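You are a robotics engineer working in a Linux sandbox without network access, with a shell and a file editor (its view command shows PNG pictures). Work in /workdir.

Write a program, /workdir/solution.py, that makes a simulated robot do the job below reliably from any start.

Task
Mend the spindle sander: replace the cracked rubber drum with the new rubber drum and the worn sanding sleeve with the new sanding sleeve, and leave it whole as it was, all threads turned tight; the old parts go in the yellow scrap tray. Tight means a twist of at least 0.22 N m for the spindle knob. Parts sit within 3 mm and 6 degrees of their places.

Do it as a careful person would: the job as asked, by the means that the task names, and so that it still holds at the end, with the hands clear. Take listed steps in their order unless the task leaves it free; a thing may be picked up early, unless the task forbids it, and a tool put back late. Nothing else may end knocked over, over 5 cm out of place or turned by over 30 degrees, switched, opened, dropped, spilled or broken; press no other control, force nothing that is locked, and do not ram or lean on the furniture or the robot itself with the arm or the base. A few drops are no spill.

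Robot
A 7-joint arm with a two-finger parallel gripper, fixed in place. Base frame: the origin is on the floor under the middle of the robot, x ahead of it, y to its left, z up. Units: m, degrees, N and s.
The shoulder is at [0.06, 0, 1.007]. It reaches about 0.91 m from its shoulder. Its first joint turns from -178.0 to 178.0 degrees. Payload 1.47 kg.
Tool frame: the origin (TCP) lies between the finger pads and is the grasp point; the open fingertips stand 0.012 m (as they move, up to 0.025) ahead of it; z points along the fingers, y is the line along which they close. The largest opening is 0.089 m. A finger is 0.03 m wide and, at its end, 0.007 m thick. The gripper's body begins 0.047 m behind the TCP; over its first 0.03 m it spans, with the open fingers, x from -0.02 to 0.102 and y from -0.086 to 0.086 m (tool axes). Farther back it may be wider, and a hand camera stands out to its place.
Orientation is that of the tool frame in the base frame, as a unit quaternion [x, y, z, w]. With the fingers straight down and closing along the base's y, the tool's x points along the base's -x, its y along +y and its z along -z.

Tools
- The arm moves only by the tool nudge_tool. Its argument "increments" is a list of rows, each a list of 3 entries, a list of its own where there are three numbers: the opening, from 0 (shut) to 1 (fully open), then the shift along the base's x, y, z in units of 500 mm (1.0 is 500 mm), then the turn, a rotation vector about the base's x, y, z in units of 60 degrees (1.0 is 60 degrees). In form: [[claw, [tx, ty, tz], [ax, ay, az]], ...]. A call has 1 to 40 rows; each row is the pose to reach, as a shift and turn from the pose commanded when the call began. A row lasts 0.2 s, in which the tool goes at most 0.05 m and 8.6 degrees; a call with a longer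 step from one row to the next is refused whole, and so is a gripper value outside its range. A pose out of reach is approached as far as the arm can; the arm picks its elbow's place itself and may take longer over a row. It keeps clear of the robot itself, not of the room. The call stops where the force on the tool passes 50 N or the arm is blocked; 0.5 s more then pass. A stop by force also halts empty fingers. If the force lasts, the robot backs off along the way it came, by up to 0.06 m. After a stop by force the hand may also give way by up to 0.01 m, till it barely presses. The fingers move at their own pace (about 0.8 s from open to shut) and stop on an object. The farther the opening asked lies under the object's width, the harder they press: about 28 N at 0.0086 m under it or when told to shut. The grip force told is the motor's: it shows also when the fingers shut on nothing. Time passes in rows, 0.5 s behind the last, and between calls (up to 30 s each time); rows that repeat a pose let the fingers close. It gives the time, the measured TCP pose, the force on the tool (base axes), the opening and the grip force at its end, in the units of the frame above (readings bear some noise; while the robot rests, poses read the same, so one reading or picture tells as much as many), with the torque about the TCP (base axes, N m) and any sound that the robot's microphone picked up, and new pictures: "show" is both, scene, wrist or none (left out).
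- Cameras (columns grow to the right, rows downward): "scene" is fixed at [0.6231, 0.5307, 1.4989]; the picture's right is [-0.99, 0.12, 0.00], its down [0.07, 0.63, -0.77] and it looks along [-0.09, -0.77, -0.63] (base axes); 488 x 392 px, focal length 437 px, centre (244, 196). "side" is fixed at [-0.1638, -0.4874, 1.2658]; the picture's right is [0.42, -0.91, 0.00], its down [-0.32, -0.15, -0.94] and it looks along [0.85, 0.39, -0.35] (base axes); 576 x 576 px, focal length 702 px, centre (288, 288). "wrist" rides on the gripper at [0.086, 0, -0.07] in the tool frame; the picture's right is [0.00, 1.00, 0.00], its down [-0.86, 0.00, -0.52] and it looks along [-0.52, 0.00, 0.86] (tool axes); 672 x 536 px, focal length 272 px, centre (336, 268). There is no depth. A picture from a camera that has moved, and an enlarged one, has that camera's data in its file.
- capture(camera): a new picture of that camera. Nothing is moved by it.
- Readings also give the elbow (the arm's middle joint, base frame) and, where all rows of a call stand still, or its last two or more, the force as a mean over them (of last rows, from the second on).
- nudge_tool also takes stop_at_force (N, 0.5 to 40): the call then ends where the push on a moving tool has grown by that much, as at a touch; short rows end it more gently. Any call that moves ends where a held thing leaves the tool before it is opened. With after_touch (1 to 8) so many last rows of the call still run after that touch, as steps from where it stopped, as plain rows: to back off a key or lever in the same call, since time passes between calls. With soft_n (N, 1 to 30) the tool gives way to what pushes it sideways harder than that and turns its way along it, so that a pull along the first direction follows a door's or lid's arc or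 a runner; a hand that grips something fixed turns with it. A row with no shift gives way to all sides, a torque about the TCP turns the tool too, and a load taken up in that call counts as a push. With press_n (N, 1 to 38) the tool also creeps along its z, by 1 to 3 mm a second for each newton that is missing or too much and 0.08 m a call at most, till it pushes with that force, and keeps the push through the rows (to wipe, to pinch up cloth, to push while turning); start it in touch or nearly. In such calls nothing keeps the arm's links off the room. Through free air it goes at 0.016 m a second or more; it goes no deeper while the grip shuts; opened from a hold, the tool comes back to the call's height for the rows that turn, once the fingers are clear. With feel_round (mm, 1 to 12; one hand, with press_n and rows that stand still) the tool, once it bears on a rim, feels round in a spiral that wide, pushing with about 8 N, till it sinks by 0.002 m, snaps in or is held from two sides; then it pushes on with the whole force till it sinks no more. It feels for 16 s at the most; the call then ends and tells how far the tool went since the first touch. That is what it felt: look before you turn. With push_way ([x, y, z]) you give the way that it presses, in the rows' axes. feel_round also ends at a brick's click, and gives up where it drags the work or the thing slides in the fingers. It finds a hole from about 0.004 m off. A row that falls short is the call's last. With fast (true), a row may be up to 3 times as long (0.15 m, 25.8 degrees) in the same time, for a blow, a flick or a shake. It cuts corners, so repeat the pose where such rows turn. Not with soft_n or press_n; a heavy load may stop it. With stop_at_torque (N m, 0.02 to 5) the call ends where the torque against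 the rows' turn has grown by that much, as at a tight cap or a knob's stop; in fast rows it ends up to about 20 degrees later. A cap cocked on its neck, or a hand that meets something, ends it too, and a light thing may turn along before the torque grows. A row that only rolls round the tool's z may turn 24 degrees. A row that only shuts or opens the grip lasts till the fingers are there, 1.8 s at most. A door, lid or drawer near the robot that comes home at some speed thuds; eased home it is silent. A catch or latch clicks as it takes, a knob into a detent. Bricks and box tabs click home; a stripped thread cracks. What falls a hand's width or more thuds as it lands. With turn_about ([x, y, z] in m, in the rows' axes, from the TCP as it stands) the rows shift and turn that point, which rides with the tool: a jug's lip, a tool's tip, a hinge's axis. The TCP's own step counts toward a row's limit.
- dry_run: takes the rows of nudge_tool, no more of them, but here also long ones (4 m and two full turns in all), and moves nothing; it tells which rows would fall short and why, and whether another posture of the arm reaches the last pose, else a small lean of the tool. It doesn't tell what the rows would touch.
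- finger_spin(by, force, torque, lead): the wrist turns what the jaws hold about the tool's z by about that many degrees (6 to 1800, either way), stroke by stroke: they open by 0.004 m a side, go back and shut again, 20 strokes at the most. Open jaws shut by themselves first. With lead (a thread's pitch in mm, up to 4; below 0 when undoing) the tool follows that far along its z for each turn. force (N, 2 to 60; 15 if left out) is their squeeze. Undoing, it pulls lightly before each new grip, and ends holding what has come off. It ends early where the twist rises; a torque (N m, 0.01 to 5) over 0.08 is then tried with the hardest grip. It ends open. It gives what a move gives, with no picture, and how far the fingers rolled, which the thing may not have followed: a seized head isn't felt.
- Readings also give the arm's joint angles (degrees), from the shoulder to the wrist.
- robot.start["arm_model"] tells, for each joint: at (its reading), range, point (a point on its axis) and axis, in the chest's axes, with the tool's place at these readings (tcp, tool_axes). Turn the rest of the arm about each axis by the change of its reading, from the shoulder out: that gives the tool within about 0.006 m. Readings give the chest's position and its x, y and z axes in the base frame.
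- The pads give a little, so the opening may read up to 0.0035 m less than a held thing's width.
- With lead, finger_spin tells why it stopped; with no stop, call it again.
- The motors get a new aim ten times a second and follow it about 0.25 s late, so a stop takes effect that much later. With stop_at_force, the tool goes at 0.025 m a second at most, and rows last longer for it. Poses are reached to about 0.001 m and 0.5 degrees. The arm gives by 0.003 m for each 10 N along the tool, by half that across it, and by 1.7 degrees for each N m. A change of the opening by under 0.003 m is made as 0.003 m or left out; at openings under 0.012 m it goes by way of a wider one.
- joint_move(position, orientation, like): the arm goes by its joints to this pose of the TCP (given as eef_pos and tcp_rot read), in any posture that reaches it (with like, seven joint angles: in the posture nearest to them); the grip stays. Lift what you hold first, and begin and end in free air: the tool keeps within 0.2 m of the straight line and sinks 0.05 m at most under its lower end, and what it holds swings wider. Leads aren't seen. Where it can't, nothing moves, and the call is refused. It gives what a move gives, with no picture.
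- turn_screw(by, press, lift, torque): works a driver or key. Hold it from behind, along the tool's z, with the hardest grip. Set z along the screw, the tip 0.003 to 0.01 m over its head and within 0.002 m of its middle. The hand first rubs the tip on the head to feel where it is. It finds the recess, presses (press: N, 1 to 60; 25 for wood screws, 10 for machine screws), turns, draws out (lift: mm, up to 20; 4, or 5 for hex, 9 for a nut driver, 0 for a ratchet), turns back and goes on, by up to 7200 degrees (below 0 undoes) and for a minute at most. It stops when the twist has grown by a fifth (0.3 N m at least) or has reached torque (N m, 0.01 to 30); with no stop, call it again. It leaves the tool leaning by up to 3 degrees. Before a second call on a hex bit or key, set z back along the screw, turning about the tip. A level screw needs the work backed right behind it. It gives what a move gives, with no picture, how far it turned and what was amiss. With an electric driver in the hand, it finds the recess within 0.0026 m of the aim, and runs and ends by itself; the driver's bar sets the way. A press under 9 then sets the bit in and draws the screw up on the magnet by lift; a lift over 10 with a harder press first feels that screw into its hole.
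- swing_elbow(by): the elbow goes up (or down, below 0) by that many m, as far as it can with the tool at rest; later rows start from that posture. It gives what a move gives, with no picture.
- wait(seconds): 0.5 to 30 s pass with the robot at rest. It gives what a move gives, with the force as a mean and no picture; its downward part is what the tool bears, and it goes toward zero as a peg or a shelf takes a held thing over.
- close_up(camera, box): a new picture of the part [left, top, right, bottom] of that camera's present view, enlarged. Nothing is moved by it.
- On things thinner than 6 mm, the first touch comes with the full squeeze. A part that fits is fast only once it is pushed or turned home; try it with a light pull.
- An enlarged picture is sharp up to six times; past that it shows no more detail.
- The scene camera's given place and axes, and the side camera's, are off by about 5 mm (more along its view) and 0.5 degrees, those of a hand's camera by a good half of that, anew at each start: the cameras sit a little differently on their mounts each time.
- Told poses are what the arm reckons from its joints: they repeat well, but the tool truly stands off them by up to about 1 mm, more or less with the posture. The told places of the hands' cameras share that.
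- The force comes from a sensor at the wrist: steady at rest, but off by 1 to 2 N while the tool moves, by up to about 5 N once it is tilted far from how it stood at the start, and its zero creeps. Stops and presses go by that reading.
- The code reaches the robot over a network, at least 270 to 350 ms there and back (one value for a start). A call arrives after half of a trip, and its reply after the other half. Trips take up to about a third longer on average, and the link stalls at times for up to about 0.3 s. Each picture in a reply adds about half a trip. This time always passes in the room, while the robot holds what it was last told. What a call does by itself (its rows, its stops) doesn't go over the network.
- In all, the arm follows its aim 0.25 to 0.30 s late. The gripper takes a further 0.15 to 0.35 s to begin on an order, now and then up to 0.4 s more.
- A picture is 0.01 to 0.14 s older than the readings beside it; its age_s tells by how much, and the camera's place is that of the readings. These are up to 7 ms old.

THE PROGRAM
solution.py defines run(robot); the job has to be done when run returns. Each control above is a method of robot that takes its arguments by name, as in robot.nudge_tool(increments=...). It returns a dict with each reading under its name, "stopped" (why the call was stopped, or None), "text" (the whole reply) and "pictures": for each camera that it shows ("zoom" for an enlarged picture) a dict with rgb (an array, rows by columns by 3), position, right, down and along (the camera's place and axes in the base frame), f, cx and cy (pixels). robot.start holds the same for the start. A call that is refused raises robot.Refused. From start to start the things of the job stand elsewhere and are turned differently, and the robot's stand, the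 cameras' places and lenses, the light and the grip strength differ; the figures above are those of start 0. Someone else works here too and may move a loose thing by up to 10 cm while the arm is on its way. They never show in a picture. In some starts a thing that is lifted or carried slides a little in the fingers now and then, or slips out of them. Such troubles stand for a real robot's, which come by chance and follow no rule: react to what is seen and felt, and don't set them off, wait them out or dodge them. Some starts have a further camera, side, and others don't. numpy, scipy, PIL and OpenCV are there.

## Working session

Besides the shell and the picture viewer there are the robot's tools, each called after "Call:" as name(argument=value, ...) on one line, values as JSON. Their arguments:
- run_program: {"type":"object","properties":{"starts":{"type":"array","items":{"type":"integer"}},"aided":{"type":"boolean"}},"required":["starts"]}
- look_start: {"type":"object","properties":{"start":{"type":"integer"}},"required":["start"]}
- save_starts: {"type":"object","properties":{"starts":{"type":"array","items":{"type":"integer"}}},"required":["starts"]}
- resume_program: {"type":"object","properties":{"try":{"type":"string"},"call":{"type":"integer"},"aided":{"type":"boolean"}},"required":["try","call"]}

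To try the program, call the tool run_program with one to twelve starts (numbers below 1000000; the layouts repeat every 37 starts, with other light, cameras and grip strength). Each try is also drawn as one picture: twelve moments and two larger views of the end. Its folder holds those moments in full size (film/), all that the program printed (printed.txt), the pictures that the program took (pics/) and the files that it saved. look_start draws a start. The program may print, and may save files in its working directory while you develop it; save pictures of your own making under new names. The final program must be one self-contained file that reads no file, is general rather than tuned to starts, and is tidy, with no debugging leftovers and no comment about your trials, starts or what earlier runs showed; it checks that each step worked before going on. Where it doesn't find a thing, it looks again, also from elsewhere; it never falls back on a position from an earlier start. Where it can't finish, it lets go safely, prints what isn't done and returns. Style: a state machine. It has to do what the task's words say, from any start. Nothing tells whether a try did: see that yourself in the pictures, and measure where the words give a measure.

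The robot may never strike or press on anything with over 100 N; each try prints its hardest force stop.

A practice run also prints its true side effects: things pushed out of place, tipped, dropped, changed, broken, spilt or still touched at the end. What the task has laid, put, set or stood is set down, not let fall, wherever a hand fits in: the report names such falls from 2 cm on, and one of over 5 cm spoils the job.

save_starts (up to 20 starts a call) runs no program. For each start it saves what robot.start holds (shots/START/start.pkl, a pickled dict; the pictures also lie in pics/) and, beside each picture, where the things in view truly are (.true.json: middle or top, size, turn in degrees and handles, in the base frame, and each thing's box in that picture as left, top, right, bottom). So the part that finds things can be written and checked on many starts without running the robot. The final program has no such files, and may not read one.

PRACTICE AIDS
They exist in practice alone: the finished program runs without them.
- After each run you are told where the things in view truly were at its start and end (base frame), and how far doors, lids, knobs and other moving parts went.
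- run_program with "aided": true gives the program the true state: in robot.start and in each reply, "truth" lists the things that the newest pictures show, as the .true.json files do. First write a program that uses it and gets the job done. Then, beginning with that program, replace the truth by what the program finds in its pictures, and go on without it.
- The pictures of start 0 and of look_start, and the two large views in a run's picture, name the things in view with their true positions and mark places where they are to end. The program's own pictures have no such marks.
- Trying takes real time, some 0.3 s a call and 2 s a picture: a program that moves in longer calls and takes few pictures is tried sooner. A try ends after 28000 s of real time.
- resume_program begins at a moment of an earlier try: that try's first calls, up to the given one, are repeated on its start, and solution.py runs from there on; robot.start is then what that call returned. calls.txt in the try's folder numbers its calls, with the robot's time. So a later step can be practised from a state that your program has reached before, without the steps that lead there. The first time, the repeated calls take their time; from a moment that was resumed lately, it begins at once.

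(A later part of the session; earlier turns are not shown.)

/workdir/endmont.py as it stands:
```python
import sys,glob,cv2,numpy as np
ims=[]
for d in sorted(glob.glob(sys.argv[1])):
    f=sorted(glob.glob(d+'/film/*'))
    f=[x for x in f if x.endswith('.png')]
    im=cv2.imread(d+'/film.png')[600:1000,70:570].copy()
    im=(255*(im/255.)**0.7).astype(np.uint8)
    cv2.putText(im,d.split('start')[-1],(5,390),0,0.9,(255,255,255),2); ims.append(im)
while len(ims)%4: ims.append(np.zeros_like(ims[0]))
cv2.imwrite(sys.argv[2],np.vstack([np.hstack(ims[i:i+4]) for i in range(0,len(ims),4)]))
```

Call:
run_program(starts=[190,1000,2345,7777,31415,60221,123456,271828,404040,555555,808080,999999], aided=false)

```text
start 190: the program ran to its end; ended at 853 s after 267 calls; force stops 0; side effects: none; picture: runs/044_start190/film.png
truly, at the start (base frame, m): new rubber drum middle [0.431, -0.385, 0.77], turned -103.0 degrees; new sanding sleeve middle [0.379, -0.207, 0.77], turned -31.0 degrees; top flange middle [0.555, -0.258, 0.892], turned -135.0 degrees; spindle spacer middle [0.555, -0.258, 0.906], turned -135.0 degrees; spindle knob middle [0.555, -0.258, 0.925], turned -135.0 degrees; worn sanding sleeve middle [0.555, -0.258, 0.857], turned -135.0 degrees; yellow scrap tray top [0.635, -0.078, 0.744], turned -107.0 degrees
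truly, at the end (base frame, m): new rubber drum middle [0.555, -0.259, 0.857], turned -84.0 degrees; new sanding sleeve middle [0.555, -0.258, 0.857], turned -25.0 degrees; top flange middle [0.555, -0.258, 0.892], turned -135.0 degrees; spindle spacer middle [0.555, -0.258, 0.906], turned -135.0 degrees; spindle knob middle [0.555, -0.258, 0.925], turned 174.0 degrees; cracked rubber drum middle [0.602, -0.068, 0.774], turned -115.0 degrees; worn sanding sleeve middle [0.668, -0.088, 0.774], turned -115.0 degrees; yellow scrap tray top [0.635, -0.078, 0.744], turned -107.0 degrees
The spindle knob has slid in the fingers.
The spindle knob is set aside.
The spindle spacer is set aside.
The top flange is set aside.
The worn sanding sleeve is put in the scrap tray.
The cracked rubber drum is put in the scrap tray.
The new rubber drum is fitted on the spindle.
The new sanding sleeve is fitted on the spindle.
The top flange is fitted on the spindle.
The spindle spacer is fitted on the spindle.
The spindle knob is fitted on the spindle.

start 1000: the program ran to its end; ended at 907 s after 319 calls; force stops 0; side effects: none; picture: runs/044_start1000/film.png
truly, at the start (base frame, m): new rubber drum middle [0.276, -0.36, 0.77], turned 118.0 degrees; new sanding sleeve middle [0.511, -0.596, 0.77], turned -87.0 degrees; top flange middle [0.484, -0.4, 0.892], turned -135.0 degrees; spindle spacer middle [0.484, -0.4, 0.906], turned -135.0 degrees; spindle knob middle [0.484, -0.4, 0.925], turned -135.0 degrees; worn sanding sleeve middle [0.484, -0.4, 0.857], turned -135.0 degrees; yellow scrap tray top [0.551, -0.227, 0.744], turned -112.0 degrees
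truly, at the end (base frame, m): new rubber drum middle [0.484, -0.399, 0.857], turned 135.0 degrees; new sanding sleeve middle [0.484, -0.399, 0.857], turned -50.0 degrees; top flange middle [0.484, -0.4, 0.892], turned -135.0 degrees; spindle spacer middle [0.485, -0.4, 0.906], turned -135.0 degrees; spindle knob middle [0.484, -0.4, 0.925], turned -145.0 degrees; cracked rubber drum middle [0.52, -0.212, 0.774], turned -117.0 degrees; worn sanding sleeve middle [0.582, -0.24, 0.774], turned -116.0 degrees; yellow scrap tray top [0.551, -0.227, 0.744], turned -112.0 degrees; scrap tray middle [0.551, -0.227, 0.755], turned -112.0 degrees
The spindle knob is set aside.
The spindle spacer is set aside.
The top flange is set aside.
The worn sanding sleeve is put in the scrap tray.
The cracked rubber drum is put in the scrap tray.
The new rubber drum is fitted on the spindle.
The new sanding sleeve is fitted on the spindle.
The top flange is fitted on the spindle.
The spindle spacer is fitted on the spindle.
The spindle knob is fitted on the spindle.

start 2345: the program ran to its end; ended at 886 s after 260 calls; force stops 0; side effects: none; picture: runs/044_start2345/film.png
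truly, at the start (base frame, m): new rubber drum middle [0.554, -0.412, 0.77], turned 29.0 degrees; new sanding sleeve middle [0.445, -0.374, 0.77], turned -4.0 degrees; top flange middle [0.555, -0.258, 0.892], turned -135.0 degrees; spindle spacer middle [0.555, -0.258, 0.906], turned -135.0 degrees; spindle knob middle [0.555, -0.258, 0.925], turned -135.0 degrees; worn sanding sleeve middle [0.555, -0.258, 0.857], turned -135.0 degrees; yellow scrap tray top [0.675, -0.099, 0.744], turned -107.0 degrees
truly, at the end (base frame, m): new rubber drum middle [0.555, -0.258, 0.857], turned 41.0 degrees; new sanding sleeve middle [0.555, -0.258, 0.857], turned 12.0 degrees; top flange middle [0.555, -0.258, 0.892], turned -135.0 degrees; spindle spacer middle [0.555, -0.258, 0.906], turned 156.0 degrees; spindle knob middle [0.555, -0.258, 0.925], turned 173.0 degrees; cracked rubber drum middle [0.641, -0.089, 0.774], turned -115.0 degrees; worn sanding sleeve middle [0.706, -0.111, 0.774], turned -117.0 degrees; yellow scrap tray top [0.675, -0.099, 0.744], turned -107.0 degrees
The spindle knob is set aside.
The spindle spacer is set aside.
The top flange is set aside.
The worn sanding sleeve is put in the scrap tray.
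The cracked rubber drum is put in the scrap tray.
The new rubber drum is fitted on the spindle.
The new sanding sleeve is fitted on the spindle.
The top flange is fitted on the spindle.
PICK, spindle spacer: it is not where it was thought to be
The spindle spacer is fitted on the spindle.
The spindle knob is fitted on the spindle.

start 7777: the program ran to its end; ended at 852 s after 267 calls; force stops 0; side effects: none; picture: runs/044_start7777/film.png
truly, at the start (base frame, m): new rubber drum middle [0.356, -0.348, 0.77], turned -36.0 degrees; new sanding sleeve middle [0.411, -0.389, 0.77], turned -139.0 degrees; top flange middle [0.484, -0.258, 0.892], turned -135.0 degrees; spindle spacer middle [0.484, -0.258, 0.906], turned -135.0 degrees; spindle knob middle [0.484, -0.258, 0.925], turned -135.0 degrees; worn sanding sleeve middle [0.484, -0.258, 0.857], turned -135.0 degrees; yellow scrap tray top [0.603, -0.092, 0.744], turned -130.0 degrees
truly, at the end (base frame, m): new rubber drum middle [0.485, -0.259, 0.857], turned -18.0 degrees; new sanding sleeve middle [0.485, -0.259, 0.857], turned -123.0 degrees; top flange middle [0.484, -0.259, 0.892], turned -139.0 degrees; spindle spacer middle [0.484, -0.258, 0.906], turned -137.0 degrees; spindle knob middle [0.484, -0.258, 0.925], turned -128.0 degrees; cracked rubber drum middle [0.577, -0.069, 0.774], turned -112.0 degrees; worn sanding sleeve middle [0.63, -0.112, 0.774], turned -114.0 degrees; yellow scrap tray top [0.603, -0.092, 0.744], turned -130.0 degrees; sander leaflet middle [0.69, -0.343, 0.873], turned -135.0 degrees; scrap tray middle [0.603, -0.092, 0.755], turned -130.0 degrees
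The spindle knob is set aside.
The spindle spacer is set aside.
The top flange is set aside.
The worn sanding sleeve is put in the scrap tray.
The cracked rubber drum is put in the scrap tray.
The new rubber drum is fitted on the spindle.
The new sanding sleeve is fitted on the spindle.
The top flange is fitted on the spindle.
The spindle spacer is fitted on the spindle.
The spindle knob is fitted on the spindle.

start 31415: the program ran to its end; ended at 846 s after 262 calls; force stops 0; side effects: none; picture: runs/044_start31415/film.png
truly, at the start (base frame, m): new rubber drum middle [0.504, -0.427, 0.77], turned -27.0 degrees; new sanding sleeve middle [0.359, -0.291, 0.77], turned -82.0 degrees; top flange middle [0.59, -0.294, 0.892], turned -135.0 degrees; spindle spacer middle [0.59, -0.294, 0.906], turned -135.0 degrees; spindle knob middle [0.59, -0.294, 0.925], turned -135.0 degrees; worn sanding sleeve middle [0.59, -0.294, 0.857], turned -135.0 degrees; yellow scrap tray top [0.722, -0.118, 0.744], turned -126.0 degrees
truly, at the end (base frame, m): new rubber drum middle [0.591, -0.293, 0.857], turned -13.0 degrees; new sanding sleeve middle [0.591, -0.294, 0.857], turned -66.0 degrees; top flange middle [0.591, -0.294, 0.892], turned -137.0 degrees; spindle spacer middle [0.59, -0.294, 0.906], turned -136.0 degrees; spindle knob middle [0.59, -0.294, 0.925], turned -129.0 degrees; cracked rubber drum middle [0.738, -0.153, 0.774], turned -118.0 degrees; worn sanding sleeve middle [0.694, -0.096, 0.774], turned -114.0 degrees; yellow scrap tray top [0.722, -0.118, 0.744], turned -126.0 degrees
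The spindle knob is set aside.
The spindle spacer is set aside.
The top flange is set aside.
The worn sanding sleeve is put in the scrap tray.
The cracked rubber drum is put in the scrap tray.
The new rubber drum is fitted on the spindle.
The new sanding sleeve is fitted on the spindle.
The top flange is fitted on the spindle.
The spindle spacer is fitted on the spindle.
The spindle knob is fitted on the spindle.

start 60221: the program ran to its end; ended at 857 s after 273 calls; force stops 0; side effects: none; picture: runs/044_start60221/film.png
truly, at the start (base frame, m): new rubber drum middle [0.333, -0.339, 0.77], turned 51.0 degrees; new sanding sleeve middle [0.327, -0.454, 0.77], turned -162.0 degrees; top flange middle [0.484, -0.258, 0.892], turned -135.0 degrees; spindle spacer middle [0.484, -0.258, 0.906], turned -135.0 degrees; spindle knob middle [0.484, -0.258, 0.925], turned -135.0 degrees; worn sanding sleeve middle [0.484, -0.258, 0.857], turned -135.0 degrees; yellow scrap tray top [0.592, -0.09, 0.744], turned -127.0 degrees
truly, at the end (base frame, m): new rubber drum middle [0.485, -0.258, 0.857], turned 71.0 degrees; new sanding sleeve middle [0.485, -0.258, 0.857], turned -134.0 degrees; top flange middle [0.484, -0.259, 0.892], turned -137.0 degrees; spindle spacer middle [0.484, -0.259, 0.906], turned -137.0 degrees; spindle knob middle [0.484, -0.258, 0.925], turned -128.0 degrees; cracked rubber drum middle [0.619, -0.11, 0.774], turned -115.0 degrees; worn sanding sleeve middle [0.566, -0.064, 0.774], turned -110.0 degrees; yellow scrap tray top [0.592, -0.09, 0.744], turned -127.0 degrees; sander leaflet middle [0.681, -0.365, 0.873], turned -134.0 degrees; scrap tray middle [0.592, -0.09, 0.755], turned -127.0 degrees
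The spindle knob is set aside.
The spindle spacer is set aside.
The top flange is set aside.
The worn sanding sleeve has slid in the fingers.
The worn sanding sleeve is put in the scrap tray.
The cracked rubber drum is put in the scrap tray.
The new rubber drum is fitted on the spindle.
The new sanding sleeve is fitted on the spindle.
The top flange is fitted on the spindle.
The spindle spacer is fitted on the spindle.
The spindle knob is fitted on the spindle.

start 123456: the program ran to its end; ended at 834 s after 253 calls; force stops 0; side effects: none; picture: runs/044_start123456/film.png
truly, at the start (base frame, m): new rubber drum middle [0.528, -0.379, 0.77], turned -69.0 degrees; new sanding sleeve middle [0.448, -0.369, 0.77], turned -116.0 degrees; top flange middle [0.59, -0.223, 0.892], turned -135.0 degrees; spindle spacer middle [0.59, -0.223, 0.906], turned -135.0 degrees; spindle knob middle [0.59, -0.223, 0.925], turned -135.0 degrees; worn sanding sleeve middle [0.59, -0.223, 0.857], turned -135.0 degrees; yellow scrap tray top [0.717, -0.055, 0.744], turned -111.0 degrees
truly, at the end (base frame, m): new rubber drum middle [0.59, -0.223, 0.857], turned -67.0 degrees; new sanding sleeve middle [0.59, -0.222, 0.857], turned -95.0 degrees; top flange middle [0.59, -0.223, 0.892], turned -133.0 degrees; spindle spacer middle [0.59, -0.223, 0.906], turned -134.0 degrees; spindle knob middle [0.59, -0.223, 0.925], turned 178.0 degrees; cracked rubber drum middle [0.684, -0.041, 0.774], turned -101.0 degrees; worn sanding sleeve middle [0.748, -0.067, 0.774], turned -118.0 degrees; yellow scrap tray top [0.717, -0.055, 0.744], turned -111.0 degrees
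The spindle knob is set aside.
The spindle spacer is set aside.
The top flange is set aside.
The worn sanding sleeve is put in the scrap tray.
The cracked rubber drum is put in the scrap tray.
The new rubber drum is fitted on the spindle.
The new sanding sleeve is fitted on the spindle.
The top flange is fitted on the spindle.
The spindle spacer is fitted on the spindle.
The spindle knob is fitted on the spindle.

start 271828: the program ran to its end; ended at 865 s after 280 calls; force stops 0; side effects: none; picture: runs/044_start271828/film.png
truly, at the start (base frame, m): new rubber drum middle [0.331, -0.454, 0.77], turned -129.0 degrees; new sanding sleeve middle [0.369, -0.547, 0.77], turned 116.0 degrees; top flange middle [0.484, -0.329, 0.892], turned -135.0 degrees; spindle spacer middle [0.484, -0.329, 0.906], turned -135.0 degrees; spindle knob middle [0.484, -0.329, 0.925], turned -135.0 degrees; worn sanding sleeve middle [0.484, -0.329, 0.857], turned -135.0 degrees; yellow scrap tray top [0.639, -0.13, 0.744], turned -169.0 degrees
truly, at the end (base frame, m): new rubber drum middle [0.484, -0.329, 0.857], turned -109.0 degrees; new sanding sleeve middle [0.483, -0.329, 0.857], turned 139.0 degrees; top flange middle [0.484, -0.329, 0.892], turned -136.0 degrees; spindle spacer middle [0.484, -0.329, 0.906], turned -136.0 degrees; spindle knob middle [0.484, -0.329, 0.925], turned -134.0 degrees; cracked rubber drum middle [0.644, -0.163, 0.774], turned -114.0 degrees; worn sanding sleeve middle [0.632, -0.097, 0.774], turned -107.0 degrees; yellow scrap tray top [0.639, -0.13, 0.744], turned -169.0 degrees
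The spindle knob is set aside.
The spindle spacer is set aside.
The top flange is set aside.
The worn sanding sleeve is put in the scrap tray.
The cracked rubber drum is put in the scrap tray.
The new rubber drum is fitted on the spindle.
The new sanding sleeve is fitted on the spindle.
The top flange is fitted on the spindle.
The spindle spacer is fitted on the spindle.
The spindle knob is fitted on the spindle.

start 404040: the program ran to its end; ended at 858 s after 263 calls; force stops 0; side effects: none; picture: runs/044_start404040/film.png
truly, at the start (base frame, m): new rubber drum middle [0.431, -0.288, 0.77], turned -67.0 degrees; new sanding sleeve middle [0.488, -0.411, 0.77], turned -141.0 degrees; top flange middle [0.59, -0.223, 0.892], turned -135.0 degrees; spindle spacer middle [0.59, -0.223, 0.906], turned -135.0 degrees; spindle knob middle [0.59, -0.223, 0.925], turned -135.0 degrees; worn sanding sleeve middle [0.59, -0.223, 0.857], turned -135.0 degrees; yellow scrap tray top [0.708, -0.027, 0.744], turned -129.0 degrees
truly, at the end (base frame, m): new rubber drum middle [0.59, -0.222, 0.857], turned -53.0 degrees; new sanding sleeve middle [0.59, -0.223, 0.857], turned -123.0 degrees; top flange middle [0.591, -0.223, 0.892], turned -130.0 degrees; spindle spacer middle [0.591, -0.223, 0.906], turned -134.0 degrees; spindle knob middle [0.59, -0.223, 0.925], turned 117.0 degrees; cracked rubber drum middle [0.68, -0.007, 0.774], turned -113.0 degrees; worn sanding sleeve middle [0.734, -0.048, 0.774], turned -122.0 degrees; yellow scrap tray top [0.708, -0.027, 0.744], turned -129.0 degrees
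The spindle knob has slid in the fingers.
The spindle knob has slid in the fingers.
The spindle knob is set aside.
The spindle spacer is set aside.
The top flange is set aside.
The worn sanding sleeve is put in the scrap tray.
The cracked rubber drum is put in the scrap tray.
The new rubber drum is fitted on the spindle.
The new sanding sleeve is fitted on the spindle.
The top flange has slid in the fingers.
The top flange is fitted on the spindle.
The spindle spacer is fitted on the spindle.
The spindle knob is fitted on the spindle.

start 555555: the program ran to its end; ended at 889 s after 271 calls; force stops 0; side effects: none; picture: runs/044_start555555/film.png
truly, at the start (base frame, m): new rubber drum middle [0.431, -0.288, 0.77], turned -67.0 degrees; new sanding sleeve middle [0.488, -0.411, 0.77], turned -141.0 degrees; top flange middle [0.59, -0.223, 0.892], turned -135.0 degrees; spindle spacer middle [0.59, -0.223, 0.906], turned -135.0 degrees; spindle knob middle [0.59, -0.223, 0.925], turned -135.0 degrees; worn sanding sleeve middle [0.59, -0.223, 0.857], turned -135.0 degrees; yellow scrap tray top [0.708, -0.027, 0.744], turned -129.0 degrees
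truly, at the end (base frame, m): new rubber drum middle [0.59, -0.223, 0.857], turned -51.0 degrees; new sanding sleeve middle [0.59, -0.223, 0.857], turned -121.0 degrees; top flange middle [0.591, -0.223, 0.892], turned -131.0 degrees; spindle spacer middle [0.591, -0.223, 0.906], turned -133.0 degrees; spindle knob middle [0.59, -0.223, 0.925], turned 121.0 degrees; cracked rubber drum middle [0.679, -0.007, 0.774], turned -113.0 degrees; worn sanding sleeve middle [0.732, -0.05, 0.774], turned -116.0 degrees; yellow scrap tray top [0.708, -0.027, 0.744], turned -129.0 degrees
The spindle knob has slid in the fingers.
The spindle knob is set aside.
The spindle spacer is set aside.
The top flange is set aside.
The worn sanding sleeve is put in the scrap tray.
The cracked rubber drum is put in the scrap tray.
The new rubber drum is fitted on the spindle.
The new sanding sleeve is fitted on the spindle.
The top flange is fitted on the spindle.
The spindle spacer is fitted on the spindle.
The spindle knob is fitted on the spindle.

start 808080: the program ran to its end; ended at 869 s after 265 calls; force stops 0; side effects: none; picture: runs/044_start808080/film.png
truly, at the start (base frame, m): new rubber drum middle [0.431, -0.288, 0.77], turned -67.0 degrees; new sanding sleeve middle [0.488, -0.411, 0.77], turned -141.0 degrees; top flange middle [0.59, -0.223, 0.892], turned -135.0 degrees; spindle spacer middle [0.59, -0.223, 0.906], turned -135.0 degrees; spindle knob middle [0.59, -0.223, 0.925], turned -135.0 degrees; worn sanding sleeve middle [0.59, -0.223, 0.857], turned -135.0 degrees; yellow scrap tray top [0.708, -0.027, 0.744], turned -129.0 degrees
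truly, at the end (base frame, m): new rubber drum middle [0.591, -0.223, 0.857], turned -52.0 degrees; new sanding sleeve middle [0.591, -0.223, 0.857], turned -121.0 degrees; top flange middle [0.59, -0.223, 0.892], turned -132.0 degrees; spindle spacer middle [0.59, -0.223, 0.906], turned -133.0 degrees; spindle knob middle [0.59, -0.223, 0.925], turned 179.0 degrees; cracked rubber drum middle [0.681, -0.003, 0.774], turned -112.0 degrees; worn sanding sleeve middle [0.734, -0.049, 0.774], turned -116.0 degrees; yellow scrap tray top [0.708, -0.027, 0.744], turned -129.0 degrees
The spindle knob is set aside.
The spindle spacer is set aside.
The top flange is set aside.
The worn sanding sleeve is put in the scrap tray.
The cracked rubber drum is put in the scrap tray.
The new rubber drum is fitted on the spindle.
The new sanding sleeve is fitted on the spindle.
The top flange is fitted on the spindle.
The spindle spacer is fitted on the spindle.
The spindle knob is fitted on the spindle.

start 999999: the program ran to its end; ended at 817 s after 265 calls; force stops 0; side effects: none; picture: runs/044_start999999/film.png
truly, at the start (base frame, m): new rubber drum middle [0.431, -0.288, 0.77], turned -67.0 degrees; new sanding sleeve middle [0.488, -0.411, 0.77], turned -141.0 degrees; top flange middle [0.59, -0.223, 0.892], turned -135.0 degrees; spindle spacer middle [0.59, -0.223, 0.906], turned -135.0 degrees; spindle knob middle [0.59, -0.223, 0.925], turned -135.0 degrees; worn sanding sleeve middle [0.59, -0.223, 0.857], turned -135.0 degrees; yellow scrap tray top [0.708, -0.027, 0.744], turned -129.0 degrees
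truly, at the end (base frame, m): new rubber drum middle [0.591, -0.223, 0.857], turned -49.0 degrees; new sanding sleeve middle [0.591, -0.224, 0.857], turned -121.0 degrees; top flange middle [0.59, -0.223, 0.892], turned -133.0 degrees; spindle spacer middle [0.59, -0.223, 0.906], turned -133.0 degrees; spindle knob middle [0.59, -0.223, 0.925], turned 178.0 degrees; cracked rubber drum middle [0.683, -0.004, 0.774], turned -112.0 degrees; worn sanding sleeve middle [0.736, -0.047, 0.774], turned -116.0 degrees; yellow scrap tray top [0.708, -0.027, 0.744], turned -129.0 degrees
The spindle knob is set aside.
The spindle spacer is set aside.
The top flange is set aside.
The worn sanding sleeve is put in the scrap tray.
The cracked rubber drum is put in the scrap tray.
The new rubber drum is fitted on the spindle.
The new sanding sleeve is fitted on the spindle.
The top flange is fitted on the spindle.
The spindle spacer is fitted on the spindle.
The spindle knob is fitted on the spindle.
```

```bash
cd /workdir && python3 endmont.py 'runs/044_start*' v/end044.png
R="runs/032_start* runs/035_start* runs/036_start* runs/044_start*"
for d in $R; do cmp -s solution.py $d/solution.py || echo "differs $d"; done; ls -d $R | wc -l
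c(){ n=0; k=0; for d in $R; do m=$(grep -c "$1" $d/printed.txt); n=$((n+m)); [ $m -gt 0 ] && k=$((k+1)); done; echo "$1: $n times in $k tries"; }
c "slipped out"; c "has slid"; c "not where it was thought"; c "falls short"; c "Not done"
cat $(for d in $R; do echo $d/printed.txt; done) | grep ":" | sed 's/^[A-Z_]*, [a-z ]*: //' | sort | uniq -c
grep -n -E "open\(|pickle|truth|import os|_DROP|_RESUME" solution.py; tail -4 solution.py
```

```text
48
slipped out: 8 times in 7 tries
has slid: 37 times in 24 tries
not where it was thought: 10 times in 10 tries
falls short: 1 times in 1 tries
Not done: 0 times in 0 tries
     10 it is not where it was thought to be
      8 it slipped out of the fingers
      1 the arm falls short


def run(robot):
    Repair(robot).run()
```

View /workdir/v/end044.png

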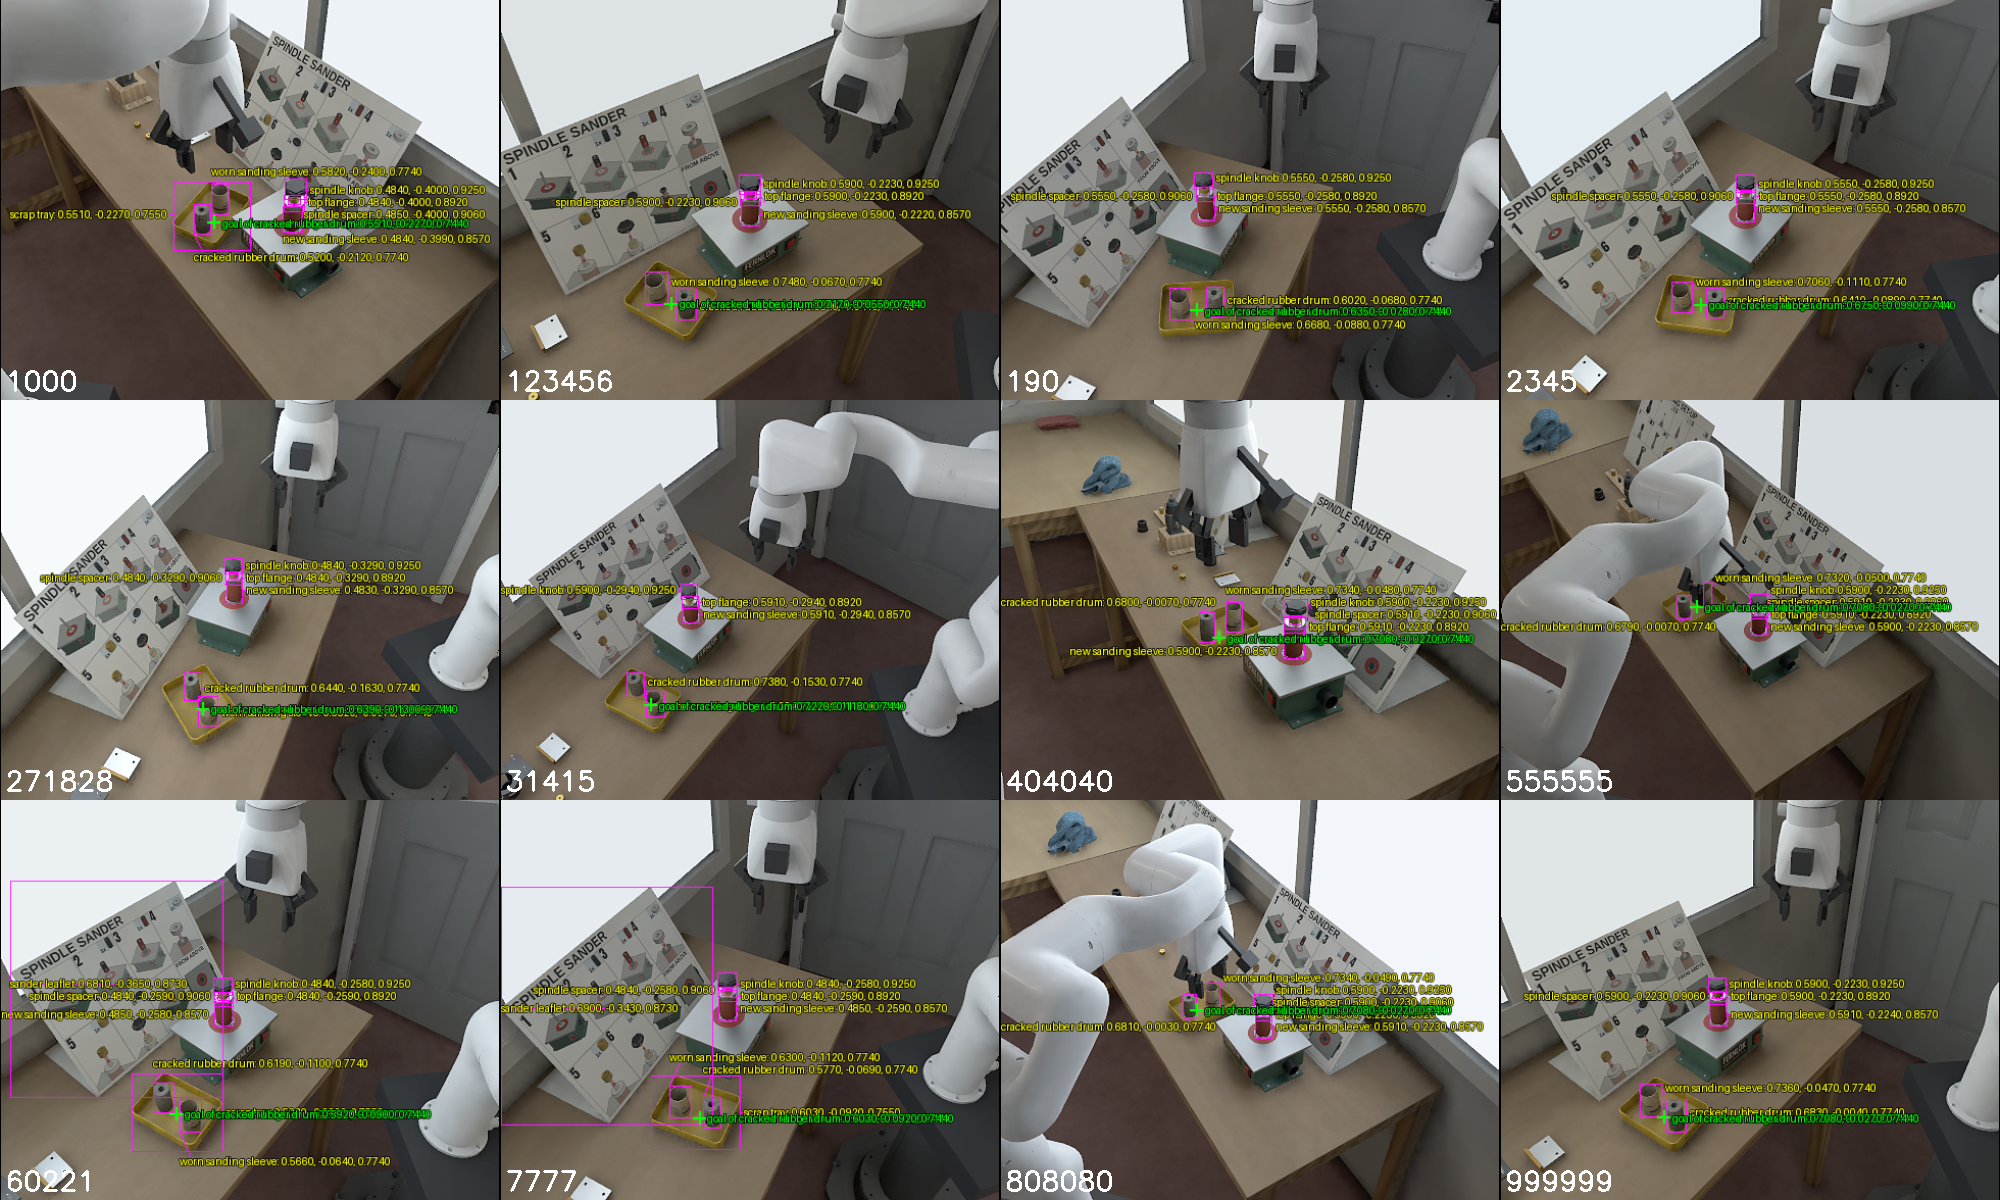

